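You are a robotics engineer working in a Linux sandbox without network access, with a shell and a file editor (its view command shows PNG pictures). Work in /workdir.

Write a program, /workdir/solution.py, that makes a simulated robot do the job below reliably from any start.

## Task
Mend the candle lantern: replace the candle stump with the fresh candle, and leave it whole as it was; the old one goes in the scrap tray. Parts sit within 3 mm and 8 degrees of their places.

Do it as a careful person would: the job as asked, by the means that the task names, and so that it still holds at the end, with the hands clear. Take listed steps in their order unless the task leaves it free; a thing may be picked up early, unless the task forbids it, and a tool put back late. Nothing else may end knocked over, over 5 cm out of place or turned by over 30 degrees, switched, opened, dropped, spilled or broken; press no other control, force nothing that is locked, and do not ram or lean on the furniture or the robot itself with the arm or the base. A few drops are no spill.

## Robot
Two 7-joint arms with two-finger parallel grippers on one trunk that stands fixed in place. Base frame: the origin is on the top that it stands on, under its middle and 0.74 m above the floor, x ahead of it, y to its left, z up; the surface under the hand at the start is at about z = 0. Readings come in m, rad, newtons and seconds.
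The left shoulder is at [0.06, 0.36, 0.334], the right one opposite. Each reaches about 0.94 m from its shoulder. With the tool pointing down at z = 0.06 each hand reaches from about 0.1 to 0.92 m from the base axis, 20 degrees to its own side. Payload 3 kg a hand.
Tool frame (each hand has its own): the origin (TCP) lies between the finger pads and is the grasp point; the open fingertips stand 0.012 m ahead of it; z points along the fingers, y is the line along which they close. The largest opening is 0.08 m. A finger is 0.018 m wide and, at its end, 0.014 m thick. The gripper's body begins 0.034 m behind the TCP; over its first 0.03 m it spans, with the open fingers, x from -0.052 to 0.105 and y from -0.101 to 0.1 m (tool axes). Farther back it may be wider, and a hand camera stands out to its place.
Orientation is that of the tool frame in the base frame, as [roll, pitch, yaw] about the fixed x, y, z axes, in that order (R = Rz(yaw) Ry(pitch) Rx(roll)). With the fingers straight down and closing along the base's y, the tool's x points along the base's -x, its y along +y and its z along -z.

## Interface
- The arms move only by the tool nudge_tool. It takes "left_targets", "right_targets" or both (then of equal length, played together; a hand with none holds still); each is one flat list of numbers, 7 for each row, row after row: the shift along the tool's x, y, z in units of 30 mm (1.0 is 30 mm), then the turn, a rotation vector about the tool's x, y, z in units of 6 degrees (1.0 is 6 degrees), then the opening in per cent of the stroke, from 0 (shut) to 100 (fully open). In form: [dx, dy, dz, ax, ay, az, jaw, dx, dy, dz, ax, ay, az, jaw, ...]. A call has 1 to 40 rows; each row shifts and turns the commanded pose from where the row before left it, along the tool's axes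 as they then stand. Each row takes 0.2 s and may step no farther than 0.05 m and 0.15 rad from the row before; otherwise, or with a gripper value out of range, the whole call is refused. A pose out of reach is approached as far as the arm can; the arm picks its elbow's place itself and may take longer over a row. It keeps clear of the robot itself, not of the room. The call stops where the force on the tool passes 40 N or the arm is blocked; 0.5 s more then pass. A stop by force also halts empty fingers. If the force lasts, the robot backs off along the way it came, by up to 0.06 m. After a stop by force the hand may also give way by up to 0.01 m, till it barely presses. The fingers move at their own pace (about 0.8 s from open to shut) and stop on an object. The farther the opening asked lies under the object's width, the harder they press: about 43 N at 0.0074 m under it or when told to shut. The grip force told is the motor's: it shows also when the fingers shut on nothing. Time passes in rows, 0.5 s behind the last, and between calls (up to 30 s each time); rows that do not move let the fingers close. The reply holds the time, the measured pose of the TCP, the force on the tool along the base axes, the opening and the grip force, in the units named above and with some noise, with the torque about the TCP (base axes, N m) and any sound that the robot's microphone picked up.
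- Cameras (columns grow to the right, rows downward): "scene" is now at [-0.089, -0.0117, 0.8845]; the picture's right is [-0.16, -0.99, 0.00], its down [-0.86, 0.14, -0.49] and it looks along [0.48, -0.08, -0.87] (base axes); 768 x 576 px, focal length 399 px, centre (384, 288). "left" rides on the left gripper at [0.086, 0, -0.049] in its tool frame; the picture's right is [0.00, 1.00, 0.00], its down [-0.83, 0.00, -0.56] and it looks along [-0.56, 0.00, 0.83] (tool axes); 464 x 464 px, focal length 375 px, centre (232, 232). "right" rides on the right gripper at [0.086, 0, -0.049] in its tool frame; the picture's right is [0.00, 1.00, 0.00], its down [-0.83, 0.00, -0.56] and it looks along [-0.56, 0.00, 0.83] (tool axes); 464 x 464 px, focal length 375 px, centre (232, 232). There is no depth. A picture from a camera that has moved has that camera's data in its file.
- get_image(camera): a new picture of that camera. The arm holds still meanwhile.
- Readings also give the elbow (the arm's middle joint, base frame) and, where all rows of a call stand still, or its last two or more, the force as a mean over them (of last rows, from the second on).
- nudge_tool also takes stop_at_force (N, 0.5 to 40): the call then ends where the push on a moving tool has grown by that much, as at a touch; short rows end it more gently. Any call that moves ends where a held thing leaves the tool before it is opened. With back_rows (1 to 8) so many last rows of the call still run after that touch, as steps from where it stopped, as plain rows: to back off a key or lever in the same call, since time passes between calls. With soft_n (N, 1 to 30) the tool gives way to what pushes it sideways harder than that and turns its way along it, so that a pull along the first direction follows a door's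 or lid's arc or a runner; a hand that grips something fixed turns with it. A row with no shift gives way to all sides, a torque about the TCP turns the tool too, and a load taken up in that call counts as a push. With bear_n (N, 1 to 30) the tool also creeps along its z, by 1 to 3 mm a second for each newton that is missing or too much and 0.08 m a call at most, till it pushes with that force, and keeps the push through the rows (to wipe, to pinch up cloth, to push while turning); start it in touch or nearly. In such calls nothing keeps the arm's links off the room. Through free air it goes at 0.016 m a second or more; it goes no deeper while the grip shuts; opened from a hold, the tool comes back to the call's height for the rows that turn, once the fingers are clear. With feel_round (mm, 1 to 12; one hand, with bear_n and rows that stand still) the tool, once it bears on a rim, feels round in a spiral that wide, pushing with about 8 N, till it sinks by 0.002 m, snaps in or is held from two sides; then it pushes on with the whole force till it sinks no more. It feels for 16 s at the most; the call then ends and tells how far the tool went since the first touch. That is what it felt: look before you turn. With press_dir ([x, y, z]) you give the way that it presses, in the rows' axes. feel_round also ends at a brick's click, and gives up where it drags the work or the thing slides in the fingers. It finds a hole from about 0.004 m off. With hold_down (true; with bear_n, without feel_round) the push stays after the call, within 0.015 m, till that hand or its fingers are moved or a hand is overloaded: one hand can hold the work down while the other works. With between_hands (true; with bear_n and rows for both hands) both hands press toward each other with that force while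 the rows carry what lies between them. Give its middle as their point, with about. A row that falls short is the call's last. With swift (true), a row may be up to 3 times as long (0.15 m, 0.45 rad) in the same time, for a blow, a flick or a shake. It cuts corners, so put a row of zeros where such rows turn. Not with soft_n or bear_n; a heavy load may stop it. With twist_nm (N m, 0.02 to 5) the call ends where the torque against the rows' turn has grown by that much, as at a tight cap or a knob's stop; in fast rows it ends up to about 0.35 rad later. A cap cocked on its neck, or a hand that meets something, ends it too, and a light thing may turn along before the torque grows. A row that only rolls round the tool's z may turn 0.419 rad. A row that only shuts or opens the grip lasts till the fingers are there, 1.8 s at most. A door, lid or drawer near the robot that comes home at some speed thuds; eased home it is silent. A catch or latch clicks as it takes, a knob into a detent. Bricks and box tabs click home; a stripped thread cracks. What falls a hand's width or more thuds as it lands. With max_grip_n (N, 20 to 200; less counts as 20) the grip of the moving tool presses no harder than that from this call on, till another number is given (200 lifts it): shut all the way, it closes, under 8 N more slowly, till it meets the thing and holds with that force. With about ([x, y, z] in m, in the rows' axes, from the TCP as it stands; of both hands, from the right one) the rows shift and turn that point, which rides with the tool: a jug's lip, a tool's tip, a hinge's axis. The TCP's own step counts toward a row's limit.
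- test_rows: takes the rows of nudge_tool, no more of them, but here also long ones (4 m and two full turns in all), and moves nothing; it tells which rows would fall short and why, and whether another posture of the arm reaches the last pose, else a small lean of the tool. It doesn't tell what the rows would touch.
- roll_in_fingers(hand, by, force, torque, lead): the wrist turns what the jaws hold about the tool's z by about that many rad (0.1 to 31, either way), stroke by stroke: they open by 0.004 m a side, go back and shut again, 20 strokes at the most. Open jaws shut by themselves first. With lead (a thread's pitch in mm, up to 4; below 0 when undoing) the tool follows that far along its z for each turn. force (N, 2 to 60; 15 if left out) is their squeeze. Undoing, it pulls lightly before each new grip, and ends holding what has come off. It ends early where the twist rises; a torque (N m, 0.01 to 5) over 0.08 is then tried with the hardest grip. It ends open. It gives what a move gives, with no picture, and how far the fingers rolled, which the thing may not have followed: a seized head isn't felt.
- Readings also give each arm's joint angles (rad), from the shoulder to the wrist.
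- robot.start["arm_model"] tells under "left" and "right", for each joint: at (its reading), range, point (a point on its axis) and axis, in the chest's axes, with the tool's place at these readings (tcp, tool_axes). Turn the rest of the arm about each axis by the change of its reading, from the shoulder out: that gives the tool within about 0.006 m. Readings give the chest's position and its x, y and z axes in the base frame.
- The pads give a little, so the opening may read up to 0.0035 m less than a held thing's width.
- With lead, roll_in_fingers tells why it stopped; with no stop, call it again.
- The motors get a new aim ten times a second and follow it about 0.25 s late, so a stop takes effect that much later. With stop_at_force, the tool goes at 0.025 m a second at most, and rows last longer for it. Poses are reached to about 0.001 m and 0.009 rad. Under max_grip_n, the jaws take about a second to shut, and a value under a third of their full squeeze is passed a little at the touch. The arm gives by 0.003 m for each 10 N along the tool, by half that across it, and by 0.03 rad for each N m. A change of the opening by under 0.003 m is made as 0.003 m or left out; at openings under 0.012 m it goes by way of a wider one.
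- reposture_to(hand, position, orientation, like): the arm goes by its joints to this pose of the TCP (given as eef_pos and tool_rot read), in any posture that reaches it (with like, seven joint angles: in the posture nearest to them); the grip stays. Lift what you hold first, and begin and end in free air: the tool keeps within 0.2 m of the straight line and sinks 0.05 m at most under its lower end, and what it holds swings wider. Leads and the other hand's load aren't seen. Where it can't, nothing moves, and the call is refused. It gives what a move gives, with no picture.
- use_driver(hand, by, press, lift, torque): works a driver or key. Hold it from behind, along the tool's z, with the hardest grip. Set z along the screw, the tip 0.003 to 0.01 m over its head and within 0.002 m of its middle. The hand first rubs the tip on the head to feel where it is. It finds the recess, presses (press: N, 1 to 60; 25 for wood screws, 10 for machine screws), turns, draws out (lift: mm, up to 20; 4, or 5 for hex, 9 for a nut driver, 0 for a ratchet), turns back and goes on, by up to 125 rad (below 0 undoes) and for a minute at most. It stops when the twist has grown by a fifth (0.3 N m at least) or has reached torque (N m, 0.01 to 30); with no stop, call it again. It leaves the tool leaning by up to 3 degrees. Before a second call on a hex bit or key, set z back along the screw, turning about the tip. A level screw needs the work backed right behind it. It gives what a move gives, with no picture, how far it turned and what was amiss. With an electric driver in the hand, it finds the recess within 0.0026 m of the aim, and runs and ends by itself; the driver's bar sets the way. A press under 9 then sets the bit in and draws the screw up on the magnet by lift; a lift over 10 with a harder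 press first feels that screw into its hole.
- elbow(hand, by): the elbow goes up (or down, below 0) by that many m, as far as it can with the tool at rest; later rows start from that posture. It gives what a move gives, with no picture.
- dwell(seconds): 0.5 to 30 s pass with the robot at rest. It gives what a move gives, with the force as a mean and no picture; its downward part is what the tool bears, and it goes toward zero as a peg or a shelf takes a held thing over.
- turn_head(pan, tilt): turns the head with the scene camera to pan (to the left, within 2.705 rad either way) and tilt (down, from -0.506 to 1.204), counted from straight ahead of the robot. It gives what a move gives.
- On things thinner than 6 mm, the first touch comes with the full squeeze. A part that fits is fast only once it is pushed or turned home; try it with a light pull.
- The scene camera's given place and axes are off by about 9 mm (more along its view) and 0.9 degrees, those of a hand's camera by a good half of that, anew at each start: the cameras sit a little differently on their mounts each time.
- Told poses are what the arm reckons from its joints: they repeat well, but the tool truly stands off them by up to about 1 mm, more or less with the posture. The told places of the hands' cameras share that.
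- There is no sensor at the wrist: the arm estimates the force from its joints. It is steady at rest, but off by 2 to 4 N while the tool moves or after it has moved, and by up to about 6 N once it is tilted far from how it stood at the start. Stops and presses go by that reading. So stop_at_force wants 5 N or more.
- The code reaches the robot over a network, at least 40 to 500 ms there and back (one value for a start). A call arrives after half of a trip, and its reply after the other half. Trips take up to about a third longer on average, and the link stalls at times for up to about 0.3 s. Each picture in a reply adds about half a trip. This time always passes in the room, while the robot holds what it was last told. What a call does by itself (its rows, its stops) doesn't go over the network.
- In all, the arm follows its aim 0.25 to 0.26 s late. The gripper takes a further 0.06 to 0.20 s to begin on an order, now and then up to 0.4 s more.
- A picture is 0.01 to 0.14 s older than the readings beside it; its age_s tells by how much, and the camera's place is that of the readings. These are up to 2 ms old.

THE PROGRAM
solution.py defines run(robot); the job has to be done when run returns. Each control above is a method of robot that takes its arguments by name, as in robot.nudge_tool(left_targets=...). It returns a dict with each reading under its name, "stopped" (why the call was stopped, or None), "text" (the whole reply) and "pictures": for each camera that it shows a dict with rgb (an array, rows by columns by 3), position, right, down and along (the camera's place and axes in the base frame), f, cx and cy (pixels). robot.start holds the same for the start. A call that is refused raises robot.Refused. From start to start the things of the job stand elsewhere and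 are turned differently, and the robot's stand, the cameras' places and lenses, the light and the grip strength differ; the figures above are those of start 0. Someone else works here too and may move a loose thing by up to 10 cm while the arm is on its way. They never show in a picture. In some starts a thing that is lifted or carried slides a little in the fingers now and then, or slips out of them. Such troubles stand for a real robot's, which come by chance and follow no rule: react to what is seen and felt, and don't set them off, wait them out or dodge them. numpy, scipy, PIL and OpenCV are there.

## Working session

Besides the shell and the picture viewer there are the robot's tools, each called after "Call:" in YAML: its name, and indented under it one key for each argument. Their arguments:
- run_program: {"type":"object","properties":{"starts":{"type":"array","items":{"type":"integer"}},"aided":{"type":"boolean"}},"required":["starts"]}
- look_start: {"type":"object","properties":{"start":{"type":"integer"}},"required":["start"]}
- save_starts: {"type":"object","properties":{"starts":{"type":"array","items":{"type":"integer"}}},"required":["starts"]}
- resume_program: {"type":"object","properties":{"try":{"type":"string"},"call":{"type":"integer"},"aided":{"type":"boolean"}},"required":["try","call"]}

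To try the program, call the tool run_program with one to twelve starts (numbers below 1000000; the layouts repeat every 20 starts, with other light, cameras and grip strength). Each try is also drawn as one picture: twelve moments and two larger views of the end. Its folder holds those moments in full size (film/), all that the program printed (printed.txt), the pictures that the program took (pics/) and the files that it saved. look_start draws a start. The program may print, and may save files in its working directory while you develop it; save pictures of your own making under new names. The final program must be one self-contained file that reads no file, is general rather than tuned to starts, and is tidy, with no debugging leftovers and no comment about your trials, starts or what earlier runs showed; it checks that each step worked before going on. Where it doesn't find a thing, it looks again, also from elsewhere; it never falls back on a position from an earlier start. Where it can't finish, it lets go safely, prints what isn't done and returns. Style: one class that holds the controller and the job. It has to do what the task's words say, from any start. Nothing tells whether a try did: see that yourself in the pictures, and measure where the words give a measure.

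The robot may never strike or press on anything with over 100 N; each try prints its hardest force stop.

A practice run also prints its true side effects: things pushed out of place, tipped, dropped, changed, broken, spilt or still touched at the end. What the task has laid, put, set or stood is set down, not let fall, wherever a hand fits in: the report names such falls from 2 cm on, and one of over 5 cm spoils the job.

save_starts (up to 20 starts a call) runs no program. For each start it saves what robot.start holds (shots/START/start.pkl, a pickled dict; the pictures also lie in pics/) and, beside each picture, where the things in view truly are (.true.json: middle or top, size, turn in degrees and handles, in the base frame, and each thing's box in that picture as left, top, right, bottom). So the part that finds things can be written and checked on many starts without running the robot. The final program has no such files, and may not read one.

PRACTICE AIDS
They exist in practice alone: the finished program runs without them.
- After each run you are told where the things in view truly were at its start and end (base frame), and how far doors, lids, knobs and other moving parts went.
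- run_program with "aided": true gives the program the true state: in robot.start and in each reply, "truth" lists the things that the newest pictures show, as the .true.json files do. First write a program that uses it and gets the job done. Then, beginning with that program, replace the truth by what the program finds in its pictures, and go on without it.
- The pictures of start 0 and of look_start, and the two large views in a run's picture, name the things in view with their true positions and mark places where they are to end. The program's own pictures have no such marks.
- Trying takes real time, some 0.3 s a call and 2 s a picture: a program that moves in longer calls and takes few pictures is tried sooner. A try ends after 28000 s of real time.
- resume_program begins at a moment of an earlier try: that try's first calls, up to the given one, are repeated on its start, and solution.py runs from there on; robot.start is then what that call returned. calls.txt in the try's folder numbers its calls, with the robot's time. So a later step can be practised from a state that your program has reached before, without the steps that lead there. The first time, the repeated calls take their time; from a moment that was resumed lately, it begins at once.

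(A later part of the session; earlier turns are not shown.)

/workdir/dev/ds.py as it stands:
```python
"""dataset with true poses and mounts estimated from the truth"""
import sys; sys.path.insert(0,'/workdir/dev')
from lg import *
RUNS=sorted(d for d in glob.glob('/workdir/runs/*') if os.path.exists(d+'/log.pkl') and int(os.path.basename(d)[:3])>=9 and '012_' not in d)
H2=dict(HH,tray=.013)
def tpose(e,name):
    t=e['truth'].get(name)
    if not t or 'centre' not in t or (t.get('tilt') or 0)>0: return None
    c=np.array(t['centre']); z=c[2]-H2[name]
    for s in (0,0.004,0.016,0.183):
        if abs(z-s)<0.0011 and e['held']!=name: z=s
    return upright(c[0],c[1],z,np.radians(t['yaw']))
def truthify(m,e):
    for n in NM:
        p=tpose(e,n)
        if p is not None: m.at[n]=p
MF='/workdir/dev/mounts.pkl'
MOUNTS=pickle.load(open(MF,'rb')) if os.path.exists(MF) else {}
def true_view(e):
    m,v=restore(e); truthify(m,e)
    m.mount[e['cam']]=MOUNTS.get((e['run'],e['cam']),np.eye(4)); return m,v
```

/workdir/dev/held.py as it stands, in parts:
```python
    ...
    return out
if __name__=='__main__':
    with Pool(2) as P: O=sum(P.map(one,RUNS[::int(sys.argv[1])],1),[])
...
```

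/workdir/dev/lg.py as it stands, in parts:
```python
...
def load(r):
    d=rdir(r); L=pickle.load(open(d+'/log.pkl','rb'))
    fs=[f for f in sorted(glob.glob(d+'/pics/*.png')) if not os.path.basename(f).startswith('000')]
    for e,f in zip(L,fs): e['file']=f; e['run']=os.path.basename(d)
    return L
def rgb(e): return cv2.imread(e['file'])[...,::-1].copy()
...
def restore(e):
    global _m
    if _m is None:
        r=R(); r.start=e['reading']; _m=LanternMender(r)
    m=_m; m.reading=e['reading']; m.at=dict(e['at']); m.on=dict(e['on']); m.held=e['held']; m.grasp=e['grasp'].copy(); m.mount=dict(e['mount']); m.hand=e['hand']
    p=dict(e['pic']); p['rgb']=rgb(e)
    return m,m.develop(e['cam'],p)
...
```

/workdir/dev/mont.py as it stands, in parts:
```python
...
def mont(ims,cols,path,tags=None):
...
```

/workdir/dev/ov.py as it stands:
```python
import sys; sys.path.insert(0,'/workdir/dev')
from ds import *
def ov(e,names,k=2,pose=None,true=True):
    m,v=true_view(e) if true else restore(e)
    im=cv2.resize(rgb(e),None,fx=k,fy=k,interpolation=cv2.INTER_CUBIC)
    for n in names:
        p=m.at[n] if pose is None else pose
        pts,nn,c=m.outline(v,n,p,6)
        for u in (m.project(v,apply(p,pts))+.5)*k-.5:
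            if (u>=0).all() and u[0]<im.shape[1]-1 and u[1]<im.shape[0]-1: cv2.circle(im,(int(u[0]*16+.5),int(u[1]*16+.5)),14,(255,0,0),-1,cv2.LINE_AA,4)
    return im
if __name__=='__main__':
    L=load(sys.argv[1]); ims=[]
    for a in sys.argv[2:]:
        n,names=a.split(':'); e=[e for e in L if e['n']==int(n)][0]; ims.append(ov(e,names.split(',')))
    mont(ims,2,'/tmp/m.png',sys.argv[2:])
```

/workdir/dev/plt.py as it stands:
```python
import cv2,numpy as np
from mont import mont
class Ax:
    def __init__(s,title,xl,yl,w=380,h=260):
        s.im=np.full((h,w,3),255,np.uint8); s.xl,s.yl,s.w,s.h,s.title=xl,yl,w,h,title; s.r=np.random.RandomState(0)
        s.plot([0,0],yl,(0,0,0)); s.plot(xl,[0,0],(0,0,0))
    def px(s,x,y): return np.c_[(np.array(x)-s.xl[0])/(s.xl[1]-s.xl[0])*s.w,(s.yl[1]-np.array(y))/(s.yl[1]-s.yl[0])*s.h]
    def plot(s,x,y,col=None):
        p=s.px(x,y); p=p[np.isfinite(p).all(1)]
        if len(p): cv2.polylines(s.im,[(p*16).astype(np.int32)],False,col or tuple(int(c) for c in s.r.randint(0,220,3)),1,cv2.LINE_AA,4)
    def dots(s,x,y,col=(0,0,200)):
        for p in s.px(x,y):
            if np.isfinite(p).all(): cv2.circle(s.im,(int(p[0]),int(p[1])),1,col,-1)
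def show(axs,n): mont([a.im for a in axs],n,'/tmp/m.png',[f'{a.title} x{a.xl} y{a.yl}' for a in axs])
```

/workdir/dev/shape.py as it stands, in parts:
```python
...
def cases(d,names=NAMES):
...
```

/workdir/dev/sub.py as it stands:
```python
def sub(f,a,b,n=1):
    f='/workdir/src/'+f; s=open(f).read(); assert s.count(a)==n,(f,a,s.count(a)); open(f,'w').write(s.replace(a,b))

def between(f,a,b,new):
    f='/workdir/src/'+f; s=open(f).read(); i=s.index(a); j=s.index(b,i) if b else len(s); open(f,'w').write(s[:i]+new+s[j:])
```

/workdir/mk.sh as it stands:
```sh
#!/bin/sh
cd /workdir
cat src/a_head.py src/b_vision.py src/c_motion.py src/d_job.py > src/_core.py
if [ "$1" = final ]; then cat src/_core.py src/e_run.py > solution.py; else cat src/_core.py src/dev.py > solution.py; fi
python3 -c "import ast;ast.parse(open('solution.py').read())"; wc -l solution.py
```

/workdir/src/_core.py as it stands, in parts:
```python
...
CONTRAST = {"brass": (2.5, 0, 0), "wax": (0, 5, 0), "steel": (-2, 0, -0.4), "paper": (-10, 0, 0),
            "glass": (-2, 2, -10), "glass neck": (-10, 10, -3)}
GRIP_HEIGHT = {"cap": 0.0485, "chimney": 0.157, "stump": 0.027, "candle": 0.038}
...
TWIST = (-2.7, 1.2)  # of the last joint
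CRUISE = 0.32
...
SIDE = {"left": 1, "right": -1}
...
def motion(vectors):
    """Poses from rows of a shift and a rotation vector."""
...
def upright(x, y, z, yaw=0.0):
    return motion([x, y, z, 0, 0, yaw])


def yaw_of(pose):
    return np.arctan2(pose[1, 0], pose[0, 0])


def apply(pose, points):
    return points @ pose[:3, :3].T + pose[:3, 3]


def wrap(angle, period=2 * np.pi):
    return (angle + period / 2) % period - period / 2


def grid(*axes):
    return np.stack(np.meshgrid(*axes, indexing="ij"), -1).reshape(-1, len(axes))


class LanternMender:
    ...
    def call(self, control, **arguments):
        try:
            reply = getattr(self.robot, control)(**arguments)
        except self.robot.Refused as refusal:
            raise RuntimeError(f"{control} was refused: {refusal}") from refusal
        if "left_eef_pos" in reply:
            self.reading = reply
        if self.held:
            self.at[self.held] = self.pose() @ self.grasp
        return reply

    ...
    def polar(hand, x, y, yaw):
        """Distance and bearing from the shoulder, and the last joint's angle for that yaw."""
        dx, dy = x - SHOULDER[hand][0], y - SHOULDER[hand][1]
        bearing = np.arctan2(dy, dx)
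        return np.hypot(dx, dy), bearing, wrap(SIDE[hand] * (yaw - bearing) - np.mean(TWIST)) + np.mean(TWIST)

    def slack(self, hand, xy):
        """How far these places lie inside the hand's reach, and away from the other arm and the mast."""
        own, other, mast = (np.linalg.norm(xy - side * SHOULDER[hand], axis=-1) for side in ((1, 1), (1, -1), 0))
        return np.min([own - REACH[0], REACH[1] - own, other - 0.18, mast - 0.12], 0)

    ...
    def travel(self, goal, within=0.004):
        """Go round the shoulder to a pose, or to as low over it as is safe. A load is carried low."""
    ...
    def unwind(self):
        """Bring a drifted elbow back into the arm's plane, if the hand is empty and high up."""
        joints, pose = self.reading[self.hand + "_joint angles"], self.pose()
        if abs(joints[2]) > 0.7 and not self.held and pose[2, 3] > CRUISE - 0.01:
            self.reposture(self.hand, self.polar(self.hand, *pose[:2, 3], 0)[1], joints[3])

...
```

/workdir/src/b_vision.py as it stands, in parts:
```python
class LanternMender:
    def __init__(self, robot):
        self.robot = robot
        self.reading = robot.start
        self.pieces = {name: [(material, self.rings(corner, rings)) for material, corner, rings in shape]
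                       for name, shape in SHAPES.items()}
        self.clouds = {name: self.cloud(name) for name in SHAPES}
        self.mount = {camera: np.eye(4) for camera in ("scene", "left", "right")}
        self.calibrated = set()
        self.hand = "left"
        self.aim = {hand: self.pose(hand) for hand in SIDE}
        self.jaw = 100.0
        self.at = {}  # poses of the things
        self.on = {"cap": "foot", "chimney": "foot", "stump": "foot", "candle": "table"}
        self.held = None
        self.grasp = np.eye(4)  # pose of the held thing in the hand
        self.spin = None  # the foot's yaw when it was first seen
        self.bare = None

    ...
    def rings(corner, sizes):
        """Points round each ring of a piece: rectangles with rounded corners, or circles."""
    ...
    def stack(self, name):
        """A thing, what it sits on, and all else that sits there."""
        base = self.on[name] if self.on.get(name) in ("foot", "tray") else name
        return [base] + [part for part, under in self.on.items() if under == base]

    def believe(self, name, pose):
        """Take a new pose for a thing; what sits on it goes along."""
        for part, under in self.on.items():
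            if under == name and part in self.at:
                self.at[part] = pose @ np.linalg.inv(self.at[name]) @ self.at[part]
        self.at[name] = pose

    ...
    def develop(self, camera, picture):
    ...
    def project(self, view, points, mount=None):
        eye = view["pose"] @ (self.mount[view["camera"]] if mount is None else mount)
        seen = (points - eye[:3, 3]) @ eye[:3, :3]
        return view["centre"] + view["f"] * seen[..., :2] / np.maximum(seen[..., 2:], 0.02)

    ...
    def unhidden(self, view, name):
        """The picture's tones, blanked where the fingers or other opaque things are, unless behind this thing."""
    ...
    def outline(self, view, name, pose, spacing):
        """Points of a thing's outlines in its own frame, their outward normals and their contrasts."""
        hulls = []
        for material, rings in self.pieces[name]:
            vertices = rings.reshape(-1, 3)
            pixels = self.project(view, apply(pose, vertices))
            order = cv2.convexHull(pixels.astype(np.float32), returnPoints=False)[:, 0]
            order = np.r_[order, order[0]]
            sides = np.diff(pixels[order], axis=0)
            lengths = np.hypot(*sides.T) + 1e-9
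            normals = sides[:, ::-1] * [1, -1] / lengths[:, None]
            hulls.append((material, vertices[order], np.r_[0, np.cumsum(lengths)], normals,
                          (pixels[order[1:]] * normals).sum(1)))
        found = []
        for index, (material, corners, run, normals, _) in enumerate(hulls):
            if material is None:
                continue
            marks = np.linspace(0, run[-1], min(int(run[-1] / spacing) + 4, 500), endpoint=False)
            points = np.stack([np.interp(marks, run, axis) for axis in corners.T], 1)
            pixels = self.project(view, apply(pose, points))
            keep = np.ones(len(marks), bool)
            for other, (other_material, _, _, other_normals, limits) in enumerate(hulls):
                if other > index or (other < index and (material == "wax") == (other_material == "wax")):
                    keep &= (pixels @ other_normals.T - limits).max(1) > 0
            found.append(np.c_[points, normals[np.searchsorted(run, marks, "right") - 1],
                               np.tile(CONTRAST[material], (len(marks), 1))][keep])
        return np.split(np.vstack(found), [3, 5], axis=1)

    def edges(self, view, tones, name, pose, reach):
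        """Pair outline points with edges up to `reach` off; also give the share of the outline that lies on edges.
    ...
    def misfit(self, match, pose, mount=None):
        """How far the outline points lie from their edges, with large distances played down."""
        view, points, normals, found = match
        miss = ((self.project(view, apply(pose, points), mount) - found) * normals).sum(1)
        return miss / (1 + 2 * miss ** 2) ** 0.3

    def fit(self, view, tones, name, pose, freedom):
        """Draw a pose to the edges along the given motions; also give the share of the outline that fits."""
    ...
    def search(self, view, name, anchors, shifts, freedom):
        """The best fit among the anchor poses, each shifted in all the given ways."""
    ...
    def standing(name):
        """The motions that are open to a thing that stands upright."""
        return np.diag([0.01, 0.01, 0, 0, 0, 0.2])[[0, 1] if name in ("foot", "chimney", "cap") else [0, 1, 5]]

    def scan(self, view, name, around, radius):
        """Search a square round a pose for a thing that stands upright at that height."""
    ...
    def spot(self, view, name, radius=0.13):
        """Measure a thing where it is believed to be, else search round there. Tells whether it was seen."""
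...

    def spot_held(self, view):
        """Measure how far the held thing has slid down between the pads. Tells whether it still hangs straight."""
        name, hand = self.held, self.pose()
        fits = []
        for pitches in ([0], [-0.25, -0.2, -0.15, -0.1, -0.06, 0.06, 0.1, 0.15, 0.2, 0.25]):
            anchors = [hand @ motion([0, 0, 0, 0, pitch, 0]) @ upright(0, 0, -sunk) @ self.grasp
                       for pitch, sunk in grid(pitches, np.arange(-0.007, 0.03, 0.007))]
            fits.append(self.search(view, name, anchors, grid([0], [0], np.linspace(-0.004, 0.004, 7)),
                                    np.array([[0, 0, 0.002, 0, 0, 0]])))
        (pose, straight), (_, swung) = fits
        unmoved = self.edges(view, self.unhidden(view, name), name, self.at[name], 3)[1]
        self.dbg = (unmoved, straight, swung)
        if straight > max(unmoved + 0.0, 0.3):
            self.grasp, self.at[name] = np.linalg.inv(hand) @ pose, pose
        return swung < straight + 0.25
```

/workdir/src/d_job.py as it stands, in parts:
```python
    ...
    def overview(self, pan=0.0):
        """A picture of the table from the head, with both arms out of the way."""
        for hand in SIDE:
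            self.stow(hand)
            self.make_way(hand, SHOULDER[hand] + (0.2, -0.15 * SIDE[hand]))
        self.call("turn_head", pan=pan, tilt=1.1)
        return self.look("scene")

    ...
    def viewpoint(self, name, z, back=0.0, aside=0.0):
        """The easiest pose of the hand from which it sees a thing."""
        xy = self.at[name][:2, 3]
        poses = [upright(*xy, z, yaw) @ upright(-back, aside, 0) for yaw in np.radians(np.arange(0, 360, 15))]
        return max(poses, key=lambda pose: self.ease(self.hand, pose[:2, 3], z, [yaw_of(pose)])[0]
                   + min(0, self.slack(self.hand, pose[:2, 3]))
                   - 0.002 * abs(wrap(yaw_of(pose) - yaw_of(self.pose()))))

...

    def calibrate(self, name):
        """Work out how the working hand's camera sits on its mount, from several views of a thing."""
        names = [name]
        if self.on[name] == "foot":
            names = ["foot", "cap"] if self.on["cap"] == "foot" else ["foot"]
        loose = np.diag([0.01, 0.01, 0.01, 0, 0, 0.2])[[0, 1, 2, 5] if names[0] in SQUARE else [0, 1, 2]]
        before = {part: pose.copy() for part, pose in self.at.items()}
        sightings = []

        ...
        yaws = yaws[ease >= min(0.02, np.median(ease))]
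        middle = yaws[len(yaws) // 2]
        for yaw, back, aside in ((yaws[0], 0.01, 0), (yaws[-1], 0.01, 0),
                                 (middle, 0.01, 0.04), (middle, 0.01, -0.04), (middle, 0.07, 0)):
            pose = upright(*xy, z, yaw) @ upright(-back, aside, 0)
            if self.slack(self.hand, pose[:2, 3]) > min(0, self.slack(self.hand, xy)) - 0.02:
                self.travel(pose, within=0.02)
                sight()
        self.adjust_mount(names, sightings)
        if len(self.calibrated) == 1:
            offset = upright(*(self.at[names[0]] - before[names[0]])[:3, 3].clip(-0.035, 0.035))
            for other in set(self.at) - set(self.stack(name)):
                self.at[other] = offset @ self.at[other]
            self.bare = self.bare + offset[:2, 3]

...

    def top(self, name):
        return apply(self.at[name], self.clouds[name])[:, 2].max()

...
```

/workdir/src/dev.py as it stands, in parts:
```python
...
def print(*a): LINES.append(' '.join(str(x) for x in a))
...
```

```bash
cd /workdir; python3 - <<'E'
import sys; sys.path.insert(0,'dev')
from sub import *
between('b_vision.py','    def spot_held(',None,'''    def spot_held(self, view):
        """See whether the held thing has slid down between the pads, and how far."""
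        name = self.held
        anchors = [upright(0, 0, self.sunk - sunk) @ self.at[name] for sunk in np.arange(0, 0.032, 0.006)]
        pose, share = self.search(view, name, anchors, grid([0], [0], np.linspace(-0.003, 0.003, 5)),
                                  np.array([[0, 0, 0.002, 0, 0, 0]]))
        _, unmoved = self.edges(view, self.unhidden(view, name), name, self.at[name], 3)
        slide = (self.at[name] - pose)[2, 3]
        if share > max(unmoved + 0.2, 0.4) and abs(slide) > 0.002:
            self.sunk += slide
            self.grasp, self.at[name] = np.linalg.inv(self.pose()) @ pose, pose
''')
sub('b_vision.py','''        self.spin = None''','''        self.sunk = 0.0  # how far it has slid down since it was gripped
        self.handled = set()
        self.blocked = []  # poses that a hand has failed to reach
        self.spin = None''')
between('d_job.py','    def calibrate(','    def top(','''    def survey_poses(self, name):
        """Poses from which the working hand sees a thing: from high up, then from all round."""
        yield self.viewpoint(name, CRUISE + 0.04, back=0.07)
        xy = self.at[name][:2, 3]
        z = max(self.top(part) for part in self.stack(name)) + (0.2 if name == "tray" else 0.065)
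        yaws = self.polar(self.hand, *xy, 0)[1] + SIDE[self.hand] * np.linspace(TWIST[0] + 0.2, TWIST[1] - 0.2, 15)
        ease = self.ease(self.hand, xy, z, yaws)
        yaws = yaws[ease >= min(0.02, np.median(ease))]
        middle = yaws[len(yaws) // 2]
        for yaw, back, aside in ((middle, 0.07, 0), (yaws[0], 0.01, 0), (middle, 0.01, 0.04),
                                 (middle, 0.01, -0.04), (yaws[-1], 0.01, 0)):
            pose = upright(*xy, z, yaw) @ upright(-back, aside, 0)
            if self.slack(self.hand, pose[:2, 3]) > min(0, self.slack(self.hand, xy)) - 0.03:
                yield pose

    def calibrate(self, wanted):
        """Work out how the working hand's camera sits on its mount, from several views of a clear-cut thing."""
        name = next((name for name in ("foot", "candle", "cap", "tray") if self.stack(name)[0] == name
                     and self.slack(self.hand, self.at[name][:2, 3]) > 0), self.stack(wanted)[0])
        names = [name] + ["cap"] * (self.on["cap"] == name)
        before, sightings = self.at[name], []
        self.mount[self.hand] = np.eye(4)
        for stance in self.survey_poses(name):
            self.travel(stance, within=0.02)
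            self.unwind()
            view = self.look()
            for part in names:
                pose, _ = self.scan(view, part, self.at[part], 0.03 if sightings else 0.13)
                loose = np.vstack([self.standing(part), [0, 0, 0.01, 0, 0, 0]])
                closer, share = self.fit(view, self.unhidden(view, part), part, pose, loose)
                if share > 0.4:
                    if not sightings:
                        self.believe(part, pose)
                    match, _ = self.edges(view, self.unhidden(view, part), part, closer, 3)
                    sightings += [(part, match)] * self.adjust_mount(names, sightings + [(part, match)])
                if not sightings:
                    self.spot(self.overview(), name, 0.4)
                    raise RuntimeError(f"the {name} isn't where it was")
        if len(sightings) < 3 * len(names) + 1:
            raise RuntimeError(f"the views of the {name} don't agree")
        self.adjust_mount(names, [(part, self.edges(view, self.unhidden(view, part), part, self.at[part], 3)[0])
                                  for part, (view, *_) in sightings])
        if not self.calibrated:
            offset = upright(*(self.at[name] - before)[:3, 3].clip(-0.035, 0.035))
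            for other in set(self.at) - set(self.stack(name)):
                self.at[other] = offset @ self.at[other]
            self.bare = self.bare + offset[:2, 3]
        self.calibrated.add(self.hand)

    def adjust_mount(self, names, sightings):
        """Take the camera's offset, and the things' poses, that agree with all sightings. Tells whether any do."""
        spread = np.array([0.004, 0.004, 0.007, 0.008, 0.008, 0.008])
        freedom = self.standing(names[0])

        def unpack(x):
            steps = x[6:].reshape(len(names), -1) @ freedom
            return motion(x[:6] * spread), {name: self.at[name] @ motion(step) for name, step in zip(names, steps)}

        def misfits(x):
            mount, poses = unpack(x)
            return [self.misfit(match, poses[name], mount) for name, match in sightings]

        x = np.r_[between(np.eye(4), self.mount[self.hand]) / spread, np.zeros(len(names) * len(freedom))]
        x = least_squares(lambda x: np.concatenate(misfits(x) + [2 * x[:6], 0.1 * x[6:]]), x).x
        if max(np.median(np.abs(miss)) for miss in misfits(x)) > 1:
            return False
        self.mount[self.hand], poses = unpack(x)
        for name in names:
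            self.believe(name, poses[name])
        return True

''')
E
./mk.sh; cat > dev/cal.py <<'E'
import sys; sys.path.insert(0,'/workdir/dev')
from ds import *
from multiprocessing import Pool
import time
def one(d):
    L=load(d); out=[]; groups=[]
    for i,e in enumerate(L):
        if e['where'][0] in('sight','calibrate'):
            if not groups or groups[-1][-1] is not L[i-1] or L[i-1]['cam']!=e['cam']: groups.append([])
            groups[-1].append(e)
    for g in groups:
        if len(g)<6: continue
        g=g[:6]
        if g[0]['where'][0]=='sight': g=[g[i] for i in (0,5,1,3,4,2)]
        m,v=restore(g[0]); it=iter(g); m.calibrated={'x'}
        m.travel=lambda *a,**k:None; m.unwind=lambda:None; m.survey_poses=lambda n:range(len(g))
        def look(c=None):
            e=next(it); m.reading=e['reading']; return m.develop(e['cam'],dict(e['pic'],rgb=rgb(e)))
        m.look=look; xy=g[3]['reading'][m.hand+'_eef_pos'][:2]
        name=min(['foot','candle','stump','cap'],key=lambda n:np.linalg.norm(m.at[n][:2,3]-xy)-0.02*(n=='foot'))
        m.slack=lambda h,p:-1; log=[]
        def adj(n,s): r=LanternMender.adjust_mount(m,n,s); log.append(int(r)); return r
        m.adjust_mount=adj; t0=time.time()
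        try: m.calibrate(name); msg=''
        except Exception as x: msg=repr(x)[:60]
        T=MOUNTS.get((g[0]['run'],m.hand),np.eye(4)); tp=tpose(g[-1],name)
        out.append(f"{g[0]['run']:12s}{m.hand:6s}{name:7s}{''.join(map(str,log)):14s} mount {(between(np.eye(4),m.mount[m.hand])*1000).round(1)} d {(between(T,m.mount[m.hand])*1000).round(1)} pos {((m.at[name]-tp)[:2,3]*1000).round(1)} {time.time()-t0:.0f}s {msg}")
        for k in ('travel','unwind','survey_poses','look','slack','adjust_mount'): delattr(m,k)
    return out
if __name__=='__main__':
    with Pool(2) as P:
        for o in P.imap(one,[d for d in RUNS if int(os.path.basename(d)[:3])>=int(sys.argv[1])]):
            for l in o: print(l)
E
export OMP_NUM_THREADS=1 OPENBLAS_NUM_THREADS=1; time timeout 500 python3 -W ignore dev/cal.py 11
```

```text
1029 solution.py
011_start0  left  foot   111111111111   mount [ 3.9 -4.7 -7.8 -2.1  4.7  5.1] d [ 0.1  0.9  0.5  3.7 -0.9  2.1] pos [0.4 0.1] 1s 
011_start0  right foot   111111111111   mount [ 7.2 -3.1 -1.4  4.   1.  16.3] d [ 0.   0.3 -0.4 -0.1 -1.  -3.7] pos [0.8 0.5] 1s 
011_start1  left  foot   1111111111111  mount [ 1.7 -4.7  5.8  0.4 -1.5 -6.7] d [ 0.3  1.1  0.9  2.6  2.5 -0.8] pos [ 1.4 -0.9] 2s 
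011_start10 left  foot   1111111111111  mount [ -4.7   0.4   8.   11.1   0.4 -11.1] d [-0.4  1.   0.7  6.7 -2.3  3.6] pos [0.3 2. ] 2s 
011_start2  left  foot   1111111111111  mount [ 2.3  2.   3.4  1.2  9.5 -4.6] d [-0.2  0.7  0.2  0.6  1.1  1.7] pos [ 0.9 -0.6] 1s 
011_start2  right candle 1111111        mount [ 3.2  1.4 16.3  5.4  2.2  0.1] d [ 1.2 -0.  -0.9  2.8 -3.8 -1.2] pos [-0.5 -0.5] 2s 
011_start3  right foot   1111111111111  mount [ 0.5 -8.5  2.1  4.5 -1.9 10.9] d [ 0.9  1.3  0.6  2.9 -3.4  0.1] pos [-0.4  0.9] 1s 
011_start3  left  stump  1111111        mount [  1.3   1.7 -11.4   4.1  -1.9  -7.3] d [-0.5  0.6 -1.5  1.   0.9  2.5] pos [ 0.2 -0.7] 2s 
011_start5  left  foot   1111111111111  mount [ 1.3  1.1 -0.1 -0.4 -1.9  7.2] d [ 0.4  0.4 -0.2  3.7 -2.1  1.5] pos [-0.   1.1] 2s 
011_start5  right candle 1111111        mount [-0.6 -1.5 -0.7 -1.7 -8.7 -8. ] d [-1.   0.1 -0.5  1.2  1.6 -7.4] pos [0.5 0.4] 2s 
011_start6  left  foot   1111111111111  mount [ 3.4 -3.5 -9.2  6.3  3.7  1.6] d [-0.8  1.3  1.2  1.7  3.3  2.1] pos [ 0.9 -1.4] 2s 
011_start7  left  foot   1111111111111  mount [  0.2  -0.6  -5.5 -10.4   3.8  -2.5] d [-0.6  0.5  0.2  2.2  1.9 -0.5] pos [0.2 0. ] 2s 
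011_start8  right foot   1111111111111  mount [-2.7  0.9 -5.1  1.9  2.4  3. ] d [ 0.5  0.1  0.2  3.2  1.  -1.4] pos [-0.3 -1.2] 2s 
011_start9  left  foot   1111111111111  mount [  1.9  -0.2   1.5  -7.6   6.8 -14.2] d [0.1 1.1 0.8 2.2 1.5 0.6] pos [ 1.1 -1.2] 2s 
013_start11 left  foot   1111111111111  mount [ -2.4  -6.   -7.1 -16.5  -7.   -4.7] d [-1.   0.6 -0.1  0.4  2.   1.8] pos [ 0.  -0.7] 1s 
013_start12 right foot   1111111111111  mount [  0.3  -5.2  -8.3 -10.9  -1.1  -1.6] d [-0.1  0.4  0.1  1.2 -1.9 -0.1] pos [ 1.1 -0.6] 2s 
013_start13 right foot   1111111111111  mount [ 2.3 -0.9  2.2 -4.4  0.9 -1.2] d [ 0.1 -0.4 -0.8  0.9 -0.3 -3.1] pos [ 0.5 -1. ] 2s 
013_start13 left  foot   1111111        mount [  1.    5.   -3.6 -11.8   5.3   1.9] d [-0.6 -0.7 -0.5 -5.1  1.9  0.4] pos [ 0.1 -1. ] 1s 
013_start14 left  foot   1111111111111  mount [-1.9  4.7  4.3 -5.9  6.8  3.3] d [-0.5  0.5  0.3  1.7 -1.2 -0.2] pos [-0.6  1.1] 2s 
013_start15 left  foot   1111111111111  mount [-3.  -0.7 11.3 -6.1 -0.7  1.2] d [-0.5 -0.1  0.3 -0.1  1.5 -0. ] pos [-0.1 -0.4] 2s 
013_start16 right foot   1111111111111  mount [ 0.5  3.5  1.1 -1.3  5.9  2.2] d [ 0.4  0.8  0.9 -1.9  2.5 -7.8] pos [-1.2  1.9] 2s 
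013_start17 left  foot   1111111111111  mount [  2.8  -8.2  -1.2   2.4 -11.4   9.4] d [-0.7  2.2  0.4  8.1 -2.3  5.4] pos [-1.   1.5] 2s 
013_start18 right foot   1111111111111  mount [ 1.8 -0.7 -1.7 -0.8  2.3  0.7] d [ 0.9  1.3  0.4  3.3  0.5 -1.2] pos [-0.9 -0.5] 2s 
013_start19 right foot   1111111111111  mount [-0.1 -0.5 -2.3  5.5  9.6  5.2] d [-0.3  1.4  1.2  1.6 -1.7 -0.8] pos [1.1 1.7] 2s 
013_start19 left  foot   1111111        mount [ 0.3  0.6 -3.5 -3.6 -2.1  1.5] d [ 1.3  0.  -0.9  1.  -2.4 -1.1] pos [0.7 1. ] 1s 
013_start25 left  foot   111111111111   mount [  4.3   1.    4.4   7.1   1.8 -17.7] d [ 0.9  1.3  1.   3.8 -0.6 -0.8] pos [ 0.8 -0.8] 1s 
013_start45 left  foot   1111111111111  mount [-1.1 -1.5  2.4 11.6  2.3 -2.9] d [ 0.7  1.3  0.4  4.3 -1.6  3. ] pos [ 0.9 -0.4] 2s 
013_start5  left  foot   1111111111111  mount [ 1.5  1.2 -0.2 -1.2 -2.7  9.4] d [ 0.4  0.4 -0.3  3.  -1.6  2.2] pos [0.1 1. ] 2s 
real	0m22.216s
user	0m43.095s
sys	0m0.203s
```

```bash
cd /workdir; cat > dev/refind.py <<'E'
import sys; sys.path.insert(0,'/workdir/dev')
from shape import *
import collections,time
def one(d):
    out=[]; rs=np.random.RandomState(1)
    for e,m,v,n,p in cases(d):
        if e['where'][0] in('sight','calibrate') or (n=='chimney' and e['on'][n]=='foot') or (n!='foot' and e['held']): continue
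        if np.linalg.norm((m.pose()-p)[:2,3])>0.1 or (n in('foot','cap') and rs.rand()<0.6): continue
        at=dict(m.at); a=rs.uniform(0,7); r=rs.uniform(0.01,0.1)
        q=upright(r*np.cos(a),r*np.sin(a),0)@p@upright(0,0,0,rs.uniform(-.4,.4)); m.believe(n,q); t0=time.time()
        t=m.unhidden(v,n); l,ls=m.fit(v,t,n,q,m.standing(n)); s,ss=m.scan(v,n,q,0.13); dt=time.time()-t0
        # absent: blank the true thing
        v2=dict(v,tones=v['tones'].copy()); hid=np.zeros((464,464),np.uint8)
        for _,rg in m.pieces[n]: cv2.fillConvexPoly(hid,cv2.convexHull(m.project(v,apply(p,rg.reshape(-1,3))).astype(np.int32)),1)
        v2['tones'][cv2.dilate(hid,np.ones((9,9)))>0]=np.nan
        f,fs=m.scan(v2,n,q,0.13)
        E=lambda x:np.linalg.norm((x-p)[:2,3])*1000
        out.append((n,e['on'].get(n),m.pose()[2,3]-p[2,3]-GRIP_HEIGHT.get(n,.03)<0.02,e['run'],e['n'],E(l),ls,E(s),ss,fs,dt,s,f)); m.at=at
    return out
if __name__=='__main__':
    with Pool(2) as P: O=sum(P.map(one,RUNS[::int(sys.argv[1])],1),[])
    pickle.dump(O,open('/tmp/refind.pkl','wb'))
    G=collections.defaultdict(list)
    for x in O: G[x[:3]].append(x[5:11])
    for k,v in sorted(G.items(),key=str):
        v=np.array(v); ok=v[:,2]<6; wl=v[v[:,0]>6,1]
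        print(k,len(v),'scan ok',ok.sum(),'share ok',np.percentile(v[ok,3],[0,10,50]) if ok.any() else '','share wrong',np.sort(v[~ok,3])[-4:],'wrong local',np.sort(wl)[-3:],'absent',np.percentile(v[:,4],[50,90,100]),'t',v[:,5].mean().round(1))
E
export OMP_NUM_THREADS=1 OPENBLAS_NUM_THREADS=1; time timeout 550 python3 -W ignore dev/refind.py 1
```

```text
('candle', 'foot', np.False_) 9 scan ok 9 share ok [0.66 0.69 0.74] share wrong [] wrong local [0.13 0.25 0.31] absent [0.28 0.32 0.32] t 1.6
('candle', 'table', np.False_) 33 scan ok 33 share ok [0.73 0.79 0.85] share wrong [] wrong local [0.27 0.31 0.36] absent [0.   0.06 0.17] t 1.1
('candle', 'table', np.True_) 10 scan ok 10 share ok [0.67 0.68 0.78] share wrong [] wrong local [0.14 0.21 0.29] absent [0.   0.59 0.65] t 1.7
('cap', 'foot', np.False_) 29 scan ok 29 share ok [0.8  0.84 0.87] share wrong [] wrong local [0.12 0.12 0.14] absent [0.54 0.61 0.71] t 0.3
('cap', 'table', np.False_) 13 scan ok 13 share ok [0.84 0.86 0.87] share wrong [] wrong local [0.09 0.1  0.15] absent [0.   0.12 0.12] t 0.2
('cap', 'table', np.True_) 9 scan ok 9 share ok [0.89 0.9  0.95] share wrong [] wrong local [0.05 0.08 0.13] absent [0. 0. 0.] t 0.3
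('chimney', 'table', np.False_) 59 scan ok 59 share ok [0.52 0.73 0.9 ] share wrong [] wrong local [0.18 0.21 0.23] absent [0.3  0.48 0.62] t 0.2
('chimney', 'table', np.True_) 12 scan ok 12 share ok [0.56 0.63 0.79] share wrong [] wrong local [0.16 0.4  0.44] absent [0.27 0.58 0.75] t 0.3
('foot', None, np.False_) 135 scan ok 134 share ok [0.46 0.52 0.78] share wrong [0.54] wrong local [0.36 0.38 0.44] absent [0.06 0.32 0.66] t 0.2
('foot', None, np.True_) 23 scan ok 23 share ok [0.64 0.7  0.76] share wrong [] wrong local [0.21 0.22 0.25] absent [0.28 0.43 0.5 ] t 0.3
('stump', 'foot', np.False_) 58 scan ok 40 share ok [0.31 0.35 0.43] share wrong [0.45 0.47 0.47 0.49] wrong local [0.3  0.31 0.33] absent [0.38 0.45 0.52] t 1.1
('stump', 'foot', np.True_) 10 scan ok 9 share ok [0.41 0.43 0.6 ] share wrong [0.36] wrong local [0.24 0.25 0.26] absent [0.49 0.59 0.59] t 1.8
('stump', 'table', np.False_) 11 scan ok 7 share ok [0.4 0.4 0.5] share wrong [0.   0.1  0.3  0.44] wrong local [0.02 0.07 0.19] absent [0.2  0.44 0.44] t 1.0
('stump', 'table', np.True_) 2 scan ok 2 share ok [0.6  0.61 0.63] share wrong [] wrong local [0.   0.23] absent [0.47 0.54 0.55] t 1.7
('stump', 'tray', np.False_) 18 scan ok 17 share ok [0.38 0.42 0.48] share wrong [0.64] wrong local [0.11 0.11 0.12] absent [0.49 0.67 0.72] t 1.5
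('tray', None, np.False_) 24 scan ok 22 share ok [0.58 0.62 0.66] share wrong [0.54 0.6 ] wrong local [0.27 0.37 0.52] absent [0.   0.01 0.1 ] t 2.3
('tray', None, np.True_) 2 scan ok 1 share ok [0.75 0.75 0.75] share wrong [0.42] wrong local [0. 0.] absent [0.24 0.43 0.47] t 2.6
real	5m15.323s
user	10m16.514s
sys	0m0.862s
```

```bash
cd /workdir; cat > dev/refind_show.py <<'E'
import sys; sys.path.insert(0,'/workdir/dev')
from ov import *
O=pickle.load(open('/tmp/refind.pkl','rb'))
o=[x for x in O if x[7]>6 and x[0] in sys.argv[1:]]; o=o[::len(o)//12+1] if len(o)>12 else o
ims=[];ls=[]
for x in o:
    e=[e for e in load('/workdir/runs/'+x[3]) if e['n']==x[4]][0]
    ims.append(ov(e,[x[0]],1,x[11])); ls.append(f'{x[3]} {x[4]} {x[0]} {x[7]:.0f} {x[8]:.2f}')
mont(ims,4,'/tmp/m.png',ls)
E
python3 dev/refind_show.py stump
```

```text
(no output)
```

View /tmp/m.png

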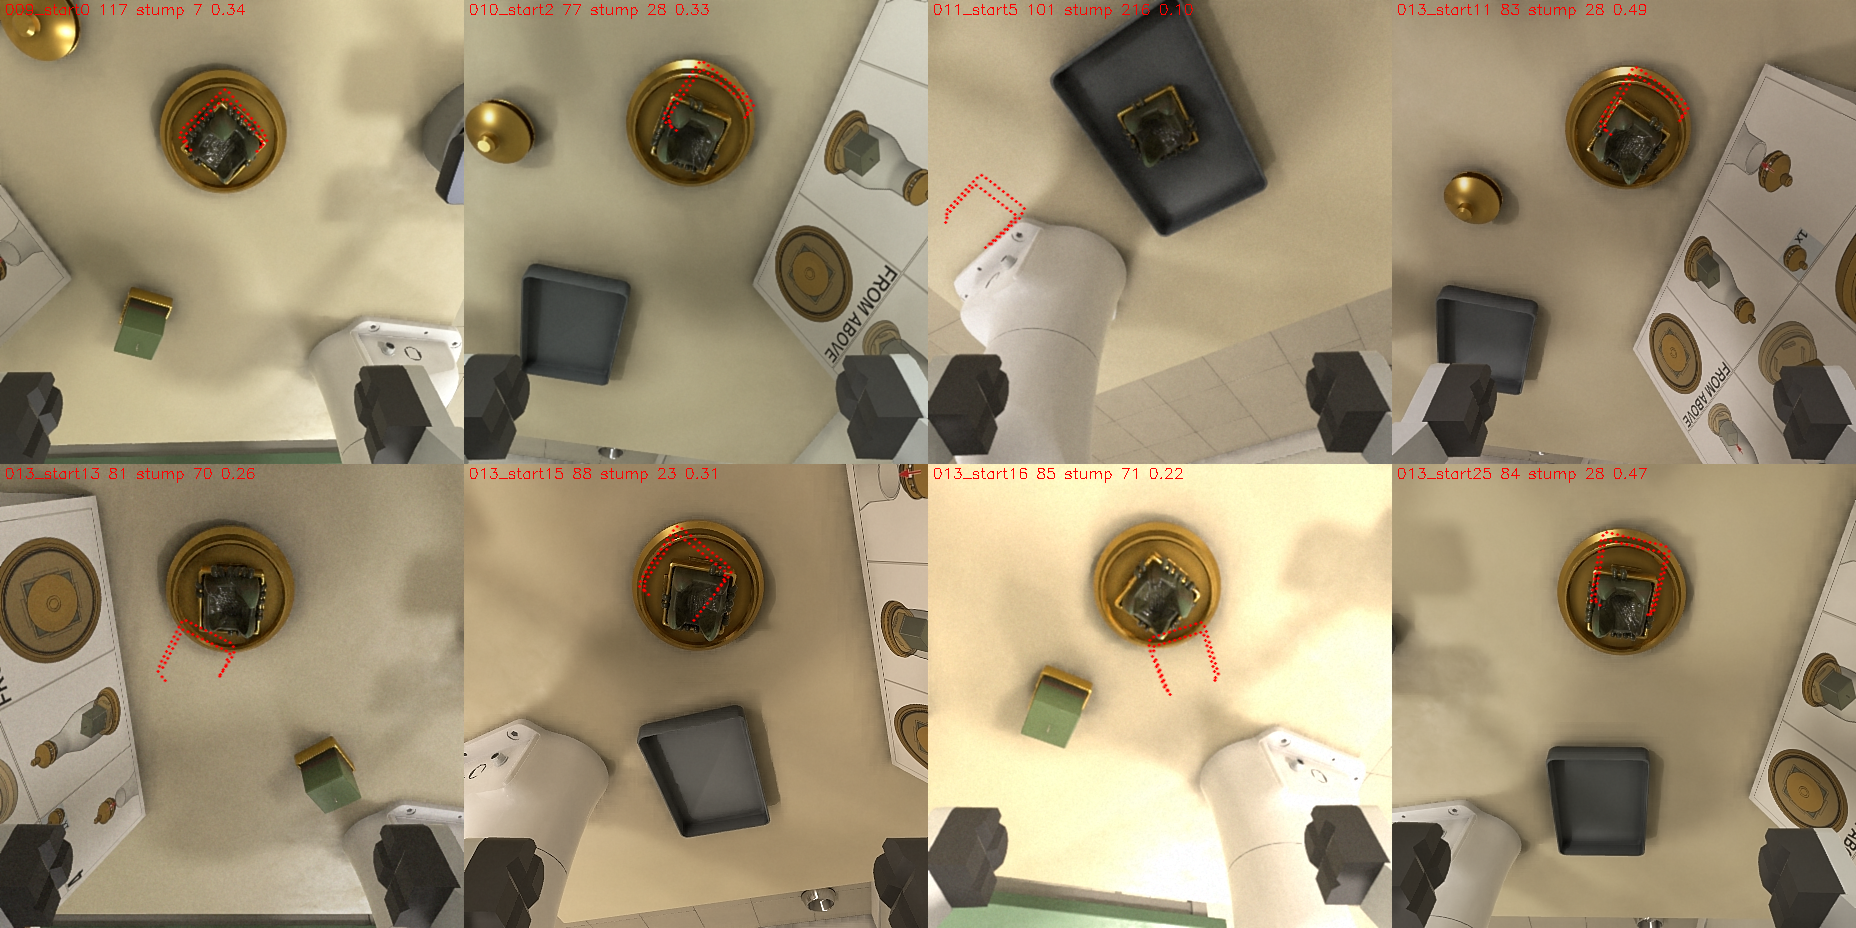

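```bash
cd /workdir; cat > dev/stump.py <<'E'
import sys; sys.path.insert(0,'/workdir/dev')
from shape import *
import lg,collections
VAR={
 'a':[("brass",2.7,[(28.9,0),(29.4,16.3)]),("soot",1,[(26.2,16.3)]),("soot",3,[(24.8,17),(24,33),(21,48)])],
 'b':[("brass",2.7,[(28.9,0),(29.4,16.3)]),("soot",1,[(26.2,16.3),(24,33),(21,44)])],
 'c':[("brass",2.7,[(28.9,0),(29.4,16.3)]),("soot",1,[(26.2,16.3),(23,40),(20,53)])],
 'd':[("brass",2.7,[(28.9,0),(29.4,16.3)]),("soot",1,[(26.2,16.3),(24,38)])],
}
lg.CONTRAST['soot']=eval(sys.argv[1])
def one(d):
    out=[]; rs=np.random.RandomState(1)
    for e,m,v,n,p in cases(d,['stump']):
        if e['where'][0] in('sight','calibrate') or e['held'] or np.linalg.norm((m.pose()-p)[:2,3])>0.1: continue
        m.on[n]='foot' if p[2,3]>0.01 else 'tray' if p[2,3]>0.002 else 'table'
        a=rs.uniform(0,7); r=rs.uniform(0.01,0.03); q=upright(r*np.cos(a),r*np.sin(a),0)@p@upright(0,0,0,rs.uniform(-.4,.4)); m.believe(n,q)
        for k in sys.argv[2]:
            m.pieces[n]=[(a,m.rings(b,c)) for a,b,c in VAR[k]]
            s,ss=m.scan(v,n,q,0.03)
            out.append((k,m.on[n],'far' if m.pose()[2,3]>0.25 else 'mid' if m.pose()[2,3]>0.08 else 'near',np.linalg.norm((s-p)[:2,3])*1000,abs(np.degrees(wrap(yaw_of(s)-yaw_of(p),np.pi/2))),ss))
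    return out
with Pool(2) as P: O=sum(P.map(one,RUNS,1),[])
G=collections.defaultdict(list)
for x in O: G[x[:3]].append(x[3:])
for k,v in sorted(G.items()):
    v=np.array(v); print(k,len(v),'err',np.percentile(v[:,0],[50,90,100]).round(1),'yaw',np.percentile(v[:,1],[50,90,100]).round(1),'share',np.percentile(v[:,2],[0,10,50]))
E
python3 - <<'E'
import sys; sys.path.insert(0,'dev')
from sub import *
sub('b_vision.py','(material == "wax") == (other_material == "wax")','other_material[:5] == material[:5]')
E
./mk.sh; export OMP_NUM_THREADS=1 OPENBLAS_NUM_THREADS=1; time timeout 550 python3 -W ignore dev/stump.py "(-1,1.5,-0.8)" abcd
```

```text
1029 solution.py
('a', 'foot', 'far') 31 err [1.5 4.4 8.2] yaw [ 2.6 11.  14.5] share [0.34 0.4  0.46]
('a', 'foot', 'mid') 27 err [ 1.1  2.2 21.1] yaw [ 1.   3.7 20. ] share [0.22 0.35 0.39]
('a', 'foot', 'near') 10 err [0.4 1.5 3.8] yaw [ 0.2  1.9 12.1] share [0.34 0.5  0.6 ]
('a', 'table', 'far') 3 err [0.7 0.8 0.8] yaw [0.8 0.9 0.9] share [0.71 0.71 0.72]
('a', 'table', 'mid') 2 err [1.5 2.  2.1] yaw [0.3 0.4 0.4] share [0.56 0.56 0.56]
('a', 'table', 'near') 2 err [1.6 2.  2.1] yaw [0.5 0.6 0.6] share [0.6  0.61 0.64]
('a', 'tray', 'far') 3 err [1.1 2.  2.2] yaw [0.4 0.5 0.5] share [0.65 0.66 0.67]
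('a', 'tray', 'mid') 21 err [1.2 1.7 2.2] yaw [0.3 0.7 0.9] share [0.44 0.53 0.58]
('b', 'foot', 'far') 31 err [1.3 3.1 6. ] yaw [ 2.8  5.5 12.9] share [0.29 0.38 0.47]
('b', 'foot', 'mid') 27 err [ 0.8  9.1 28.2] yaw [ 0.7  6.6 28.2] share [0.21 0.28 0.4 ]
('b', 'foot', 'near') 10 err [0.4 0.8 1.3] yaw [0.2 0.5 0.9] share [0.58 0.58 0.63]
('b', 'table', 'far') 3 err [0.7 0.8 0.8] yaw [0.5 1.  1.1] share [0.71 0.71 0.72]
('b', 'table', 'mid') 2 err [1.4 2.  2.1] yaw [0.2 0.3 0.3] share [0.56 0.56 0.57]
('b', 'table', 'near') 2 err [1.6 2.  2.1] yaw [0.5 0.5 0.5] share [0.58 0.59 0.63]
('b', 'tray', 'far') 3 err [1.1 1.9 2.1] yaw [0.3 0.6 0.7] share [0.66 0.66 0.67]
('b', 'tray', 'mid') 21 err [1.2 1.7 2.2] yaw [0.3 0.7 1. ] share [0.45 0.52 0.59]
('c', 'foot', 'far') 31 err [1.7 6.2 9.3] yaw [ 1.6  9.1 15.2] share [0.34 0.38 0.46]
('c', 'foot', 'mid') 27 err [ 1.3 11.1 28.9] yaw [ 1.7  5.7 16.6] share [0.22 0.29 0.38]
('c', 'foot', 'near') 10 err [0.4 0.7 1.3] yaw [0.2 0.5 0.8] share [0.52 0.53 0.61]
('c', 'table', 'far') 3 err [0.7 0.8 0.8] yaw [0.5 0.9 1. ] share [0.68 0.69 0.7 ]
('c', 'table', 'mid') 2 err [1.5 1.9 2.1] yaw [0.3 0.5 0.6] share [0.52 0.52 0.53]
('c', 'table', 'near') 2 err [1.5 1.8 1.9] yaw [0.8 1.  1. ] share [0.55 0.56 0.61]
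('c', 'tray', 'far') 3 err [1.1 2.  2.2] yaw [0.3 0.8 0.9] share [0.64 0.64 0.65]
('c', 'tray', 'mid') 21 err [1.4 1.7 2.2] yaw [0.3 0.8 1.1] share [0.42 0.47 0.56]
('d', 'foot', 'far') 31 err [1.3 4.1 7.8] yaw [ 2.6  5.  12.3] share [0.36 0.4  0.49]
('d', 'foot', 'mid') 27 err [1.8 5.8 9.3] yaw [ 0.9  4.8 12.5] share [0.22 0.28 0.34]
('d', 'foot', 'near') 10 err [0.4 1.4 1.7] yaw [0.2 1.  1.1] share [0.52 0.55 0.59]
('d', 'table', 'far') 3 err [0.7 0.7 0.7] yaw [0.6 1.  1. ] share [0.72 0.72 0.72]
('d', 'table', 'mid') 2 err [1.4 1.9 2. ] yaw [0.2 0.3 0.3] share [0.44 0.45 0.46]
('d', 'table', 'near') 2 err [1.6 2.  2.1] yaw [0.5 0.5 0.6] share [0.56 0.57 0.62]
('d', 'tray', 'far') 3 err [1.1 2.  2.2] yaw [0.3 0.7 0.8] share [0.63 0.63 0.65]
('d', 'tray', 'mid') 21 err [1.2 1.7 2.2] yaw [0.3 0.6 1. ] share [0.43 0.45 0.5 ]
real	0m43.552s
user	1m25.737s
sys	0m0.339s
```

```bash
cd /workdir; python3 - <<'E'
s=open('dev/stump.py').read()
s=s.replace("}\nlg","""  'e':[("brass",2.7,[(28.9,0),(29.4,16.3)]),("soot",1,[(26.2,16.3)]),("soot",3,[(24.8,17),(24,36)]),("soot",3,[(24,36),(21,48)])],
  'f':[("brass",2.7,[(28.9,0),(29.4,16.3)]),("soot",1,[(26.2,16.3)]),("soot",2,[(24.8,17),(24,36),(22,44)])],
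  'g':[("brass",2.7,[(28.9,0),(29.4,16.3)]),("soot",1,[(26.2,16.3)]),("soot",2,[(24.8,17),(23.5,38),(20,54)])],
}
lg""")
open('dev/stump.py','w').write(s)
E
export OMP_NUM_THREADS=1 OPENBLAS_NUM_THREADS=1; for c in "(-1.5,2.5,-0.5)" "(-0.5,1.5,-1.3)" "(-1.5,2.5,-1.2)"; do echo $c; timeout 180 python3 -W ignore dev/stump.py $c afg | grep -E "'foot', '(far|mid)|'tray', 'mid"; done
```

```text
(-1.5,2.5,-0.5)
('a', 'foot', 'far') 31 err [3.1 5.3 6.2] yaw [0.8 5.3 7.2] share [0.37 0.42 0.51]
('a', 'foot', 'mid') 27 err [ 1.8  9.6 22.2] yaw [ 1.5  7.9 35.9] share [0.2  0.29 0.35]
('a', 'tray', 'mid') 21 err [1.2 1.9 2.6] yaw [0.3 0.7 1.1] share [0.43 0.44 0.53]
('f', 'foot', 'far') 31 err [2.8 5.4 7.2] yaw [1.1 4.6 6.7] share [0.38 0.42 0.51]
('f', 'foot', 'mid') 27 err [ 1.8  7.6 21.3] yaw [ 0.7  5.5 23.8] share [0.26 0.31 0.37]
('f', 'tray', 'mid') 21 err [1.3 1.8 2.6] yaw [0.3 0.6 1.2] share [0.42 0.43 0.48]
('g', 'foot', 'far') 31 err [3.7 6.4 8.2] yaw [0.9 5.8 8.2] share [0.32 0.42 0.52]
('g', 'foot', 'mid') 27 err [ 1.7 21.4 27. ] yaw [ 1.6 15.8 33.2] share [0.27 0.28 0.34]
('g', 'tray', 'mid') 21 err [1.3 1.8 2.6] yaw [0.4 0.7 1. ] share [0.43 0.44 0.49]
(-0.5,1.5,-1.3)
('a', 'foot', 'far') 31 err [21.2 33.  33.8] yaw [ 8.2 20.7 34.5] share [0.26 0.29 0.33]
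('a', 'foot', 'mid') 27 err [ 1.3  8.  28.3] yaw [ 1.8 15.6 36.9] share [0.23 0.26 0.41]
('a', 'tray', 'mid') 21 err [1.3 1.7 2.3] yaw [0.2 0.6 2.3] share [0.39 0.5  0.58]
('f', 'foot', 'far') 31 err [20.3 33.3 33.7] yaw [ 3.8 17.5 37.3] share [0.27 0.3  0.35]
('f', 'foot', 'mid') 27 err [ 1.4  7.8 36.6] yaw [ 1.4  5.8 17.9] share [0.23 0.28 0.39]
('f', 'tray', 'mid') 21 err [1.4 1.7 2. ] yaw [0.3 0.6 1.7] share [0.4  0.47 0.55]
('g', 'foot', 'far') 31 err [22.6 32.9 33.5] yaw [ 3.2 21.4 35.6] share [0.25 0.29 0.36]
('g', 'foot', 'mid') 27 err [ 1.4 33.8 35. ] yaw [ 1.8  5.3 41.1] share [0.22 0.26 0.37]
('g', 'tray', 'mid') 21 err [1.3 2.  2. ] yaw [0.3 0.8 2.5] share [0.35 0.46 0.55]
(-1.5,2.5,-1.2)
('a', 'foot', 'far') 31 err [2.  4.7 8.3] yaw [ 3.6  6.6 13.2] share [0.37 0.41 0.45]
('a', 'foot', 'mid') 27 err [ 1.1  3.5 28.1] yaw [ 0.9  4.3 21. ] share [0.23 0.35 0.4 ]
('a', 'tray', 'mid') 21 err [1.2 1.7 2.3] yaw [0.2 0.7 1. ] share [0.46 0.51 0.59]
('f', 'foot', 'far') 31 err [1.5 3.9 7. ] yaw [ 3.2  5.2 12.8] share [0.35 0.39 0.51]
('f', 'foot', 'mid') 27 err [ 1.5  5.3 11.8] yaw [ 1.4  4.7 30.1] share [0.2  0.31 0.38]
('f', 'tray', 'mid') 21 err [1.3 1.7 2.3] yaw [0.3 0.9 1.3] share [0.44 0.48 0.55]
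('g', 'foot', 'far') 31 err [2.1 6.3 9.6] yaw [ 2.8  8.3 15.6] share [0.31 0.38 0.47]
('g', 'foot', 'mid') 27 err [ 1.3 11.6 25.9] yaw [ 1.4  4.2 39.7] share [0.22 0.29 0.38]
('g', 'tray', 'mid') 21 err [1.3 1.7 2.3] yaw [0.3 0.6 1. ] share [0.42 0.48 0.56]
```

```bash
cd /workdir; python3 - <<'E'
import sys; sys.path.insert(0,'dev')
from shape import *
ims=[];ls=[]
C=[]
for d in ('runs/011_start3','runs/013_start13','runs/013_start19'):
  for e,m,v,n,p in cases(d,['stump']):
    if e['where'][0]=='sight' and m.pose()[2,3]<0.2 and len(ims)<12:
        # rectified view: plane of z=0.045 in the stump's frame
        k=4; u=m.project(v,apply(p,np.array([0,0,.03]))).astype(int); im=cv2.resize(rgb(e),None,fx=k,fy=k,interpolation=cv2.INTER_CUBIC)
        im=(255*(im/255.)**0.6).astype(np.uint8)
        for sx,sy,c in ((1,1,(255,0,0)),(-1,1,(0,255,0)),(-1,-1,(0,0,255)),(1,-1,(255,255,0))):
            for z in (30,40,50,58):
                w=(m.project(v,apply(p,np.array([sx*22.5,sy*22.5,z])/1000))+.5)*k; cv2.circle(im,(int(w[0]),int(w[1])),4,c,-1)
        im=cv2.copyMakeBorder(im,500,500,500,500,0); x,y=u*k+500
        ims.append(cv2.resize(im[y-420:y+420,x-420:x+420],(450,450),interpolation=cv2.INTER_AREA)); ls.append(f"{e['run']} {e['n']}")
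mont(ims,4,'/tmp/m.png',ls)
E
```

```text
(no output)
```

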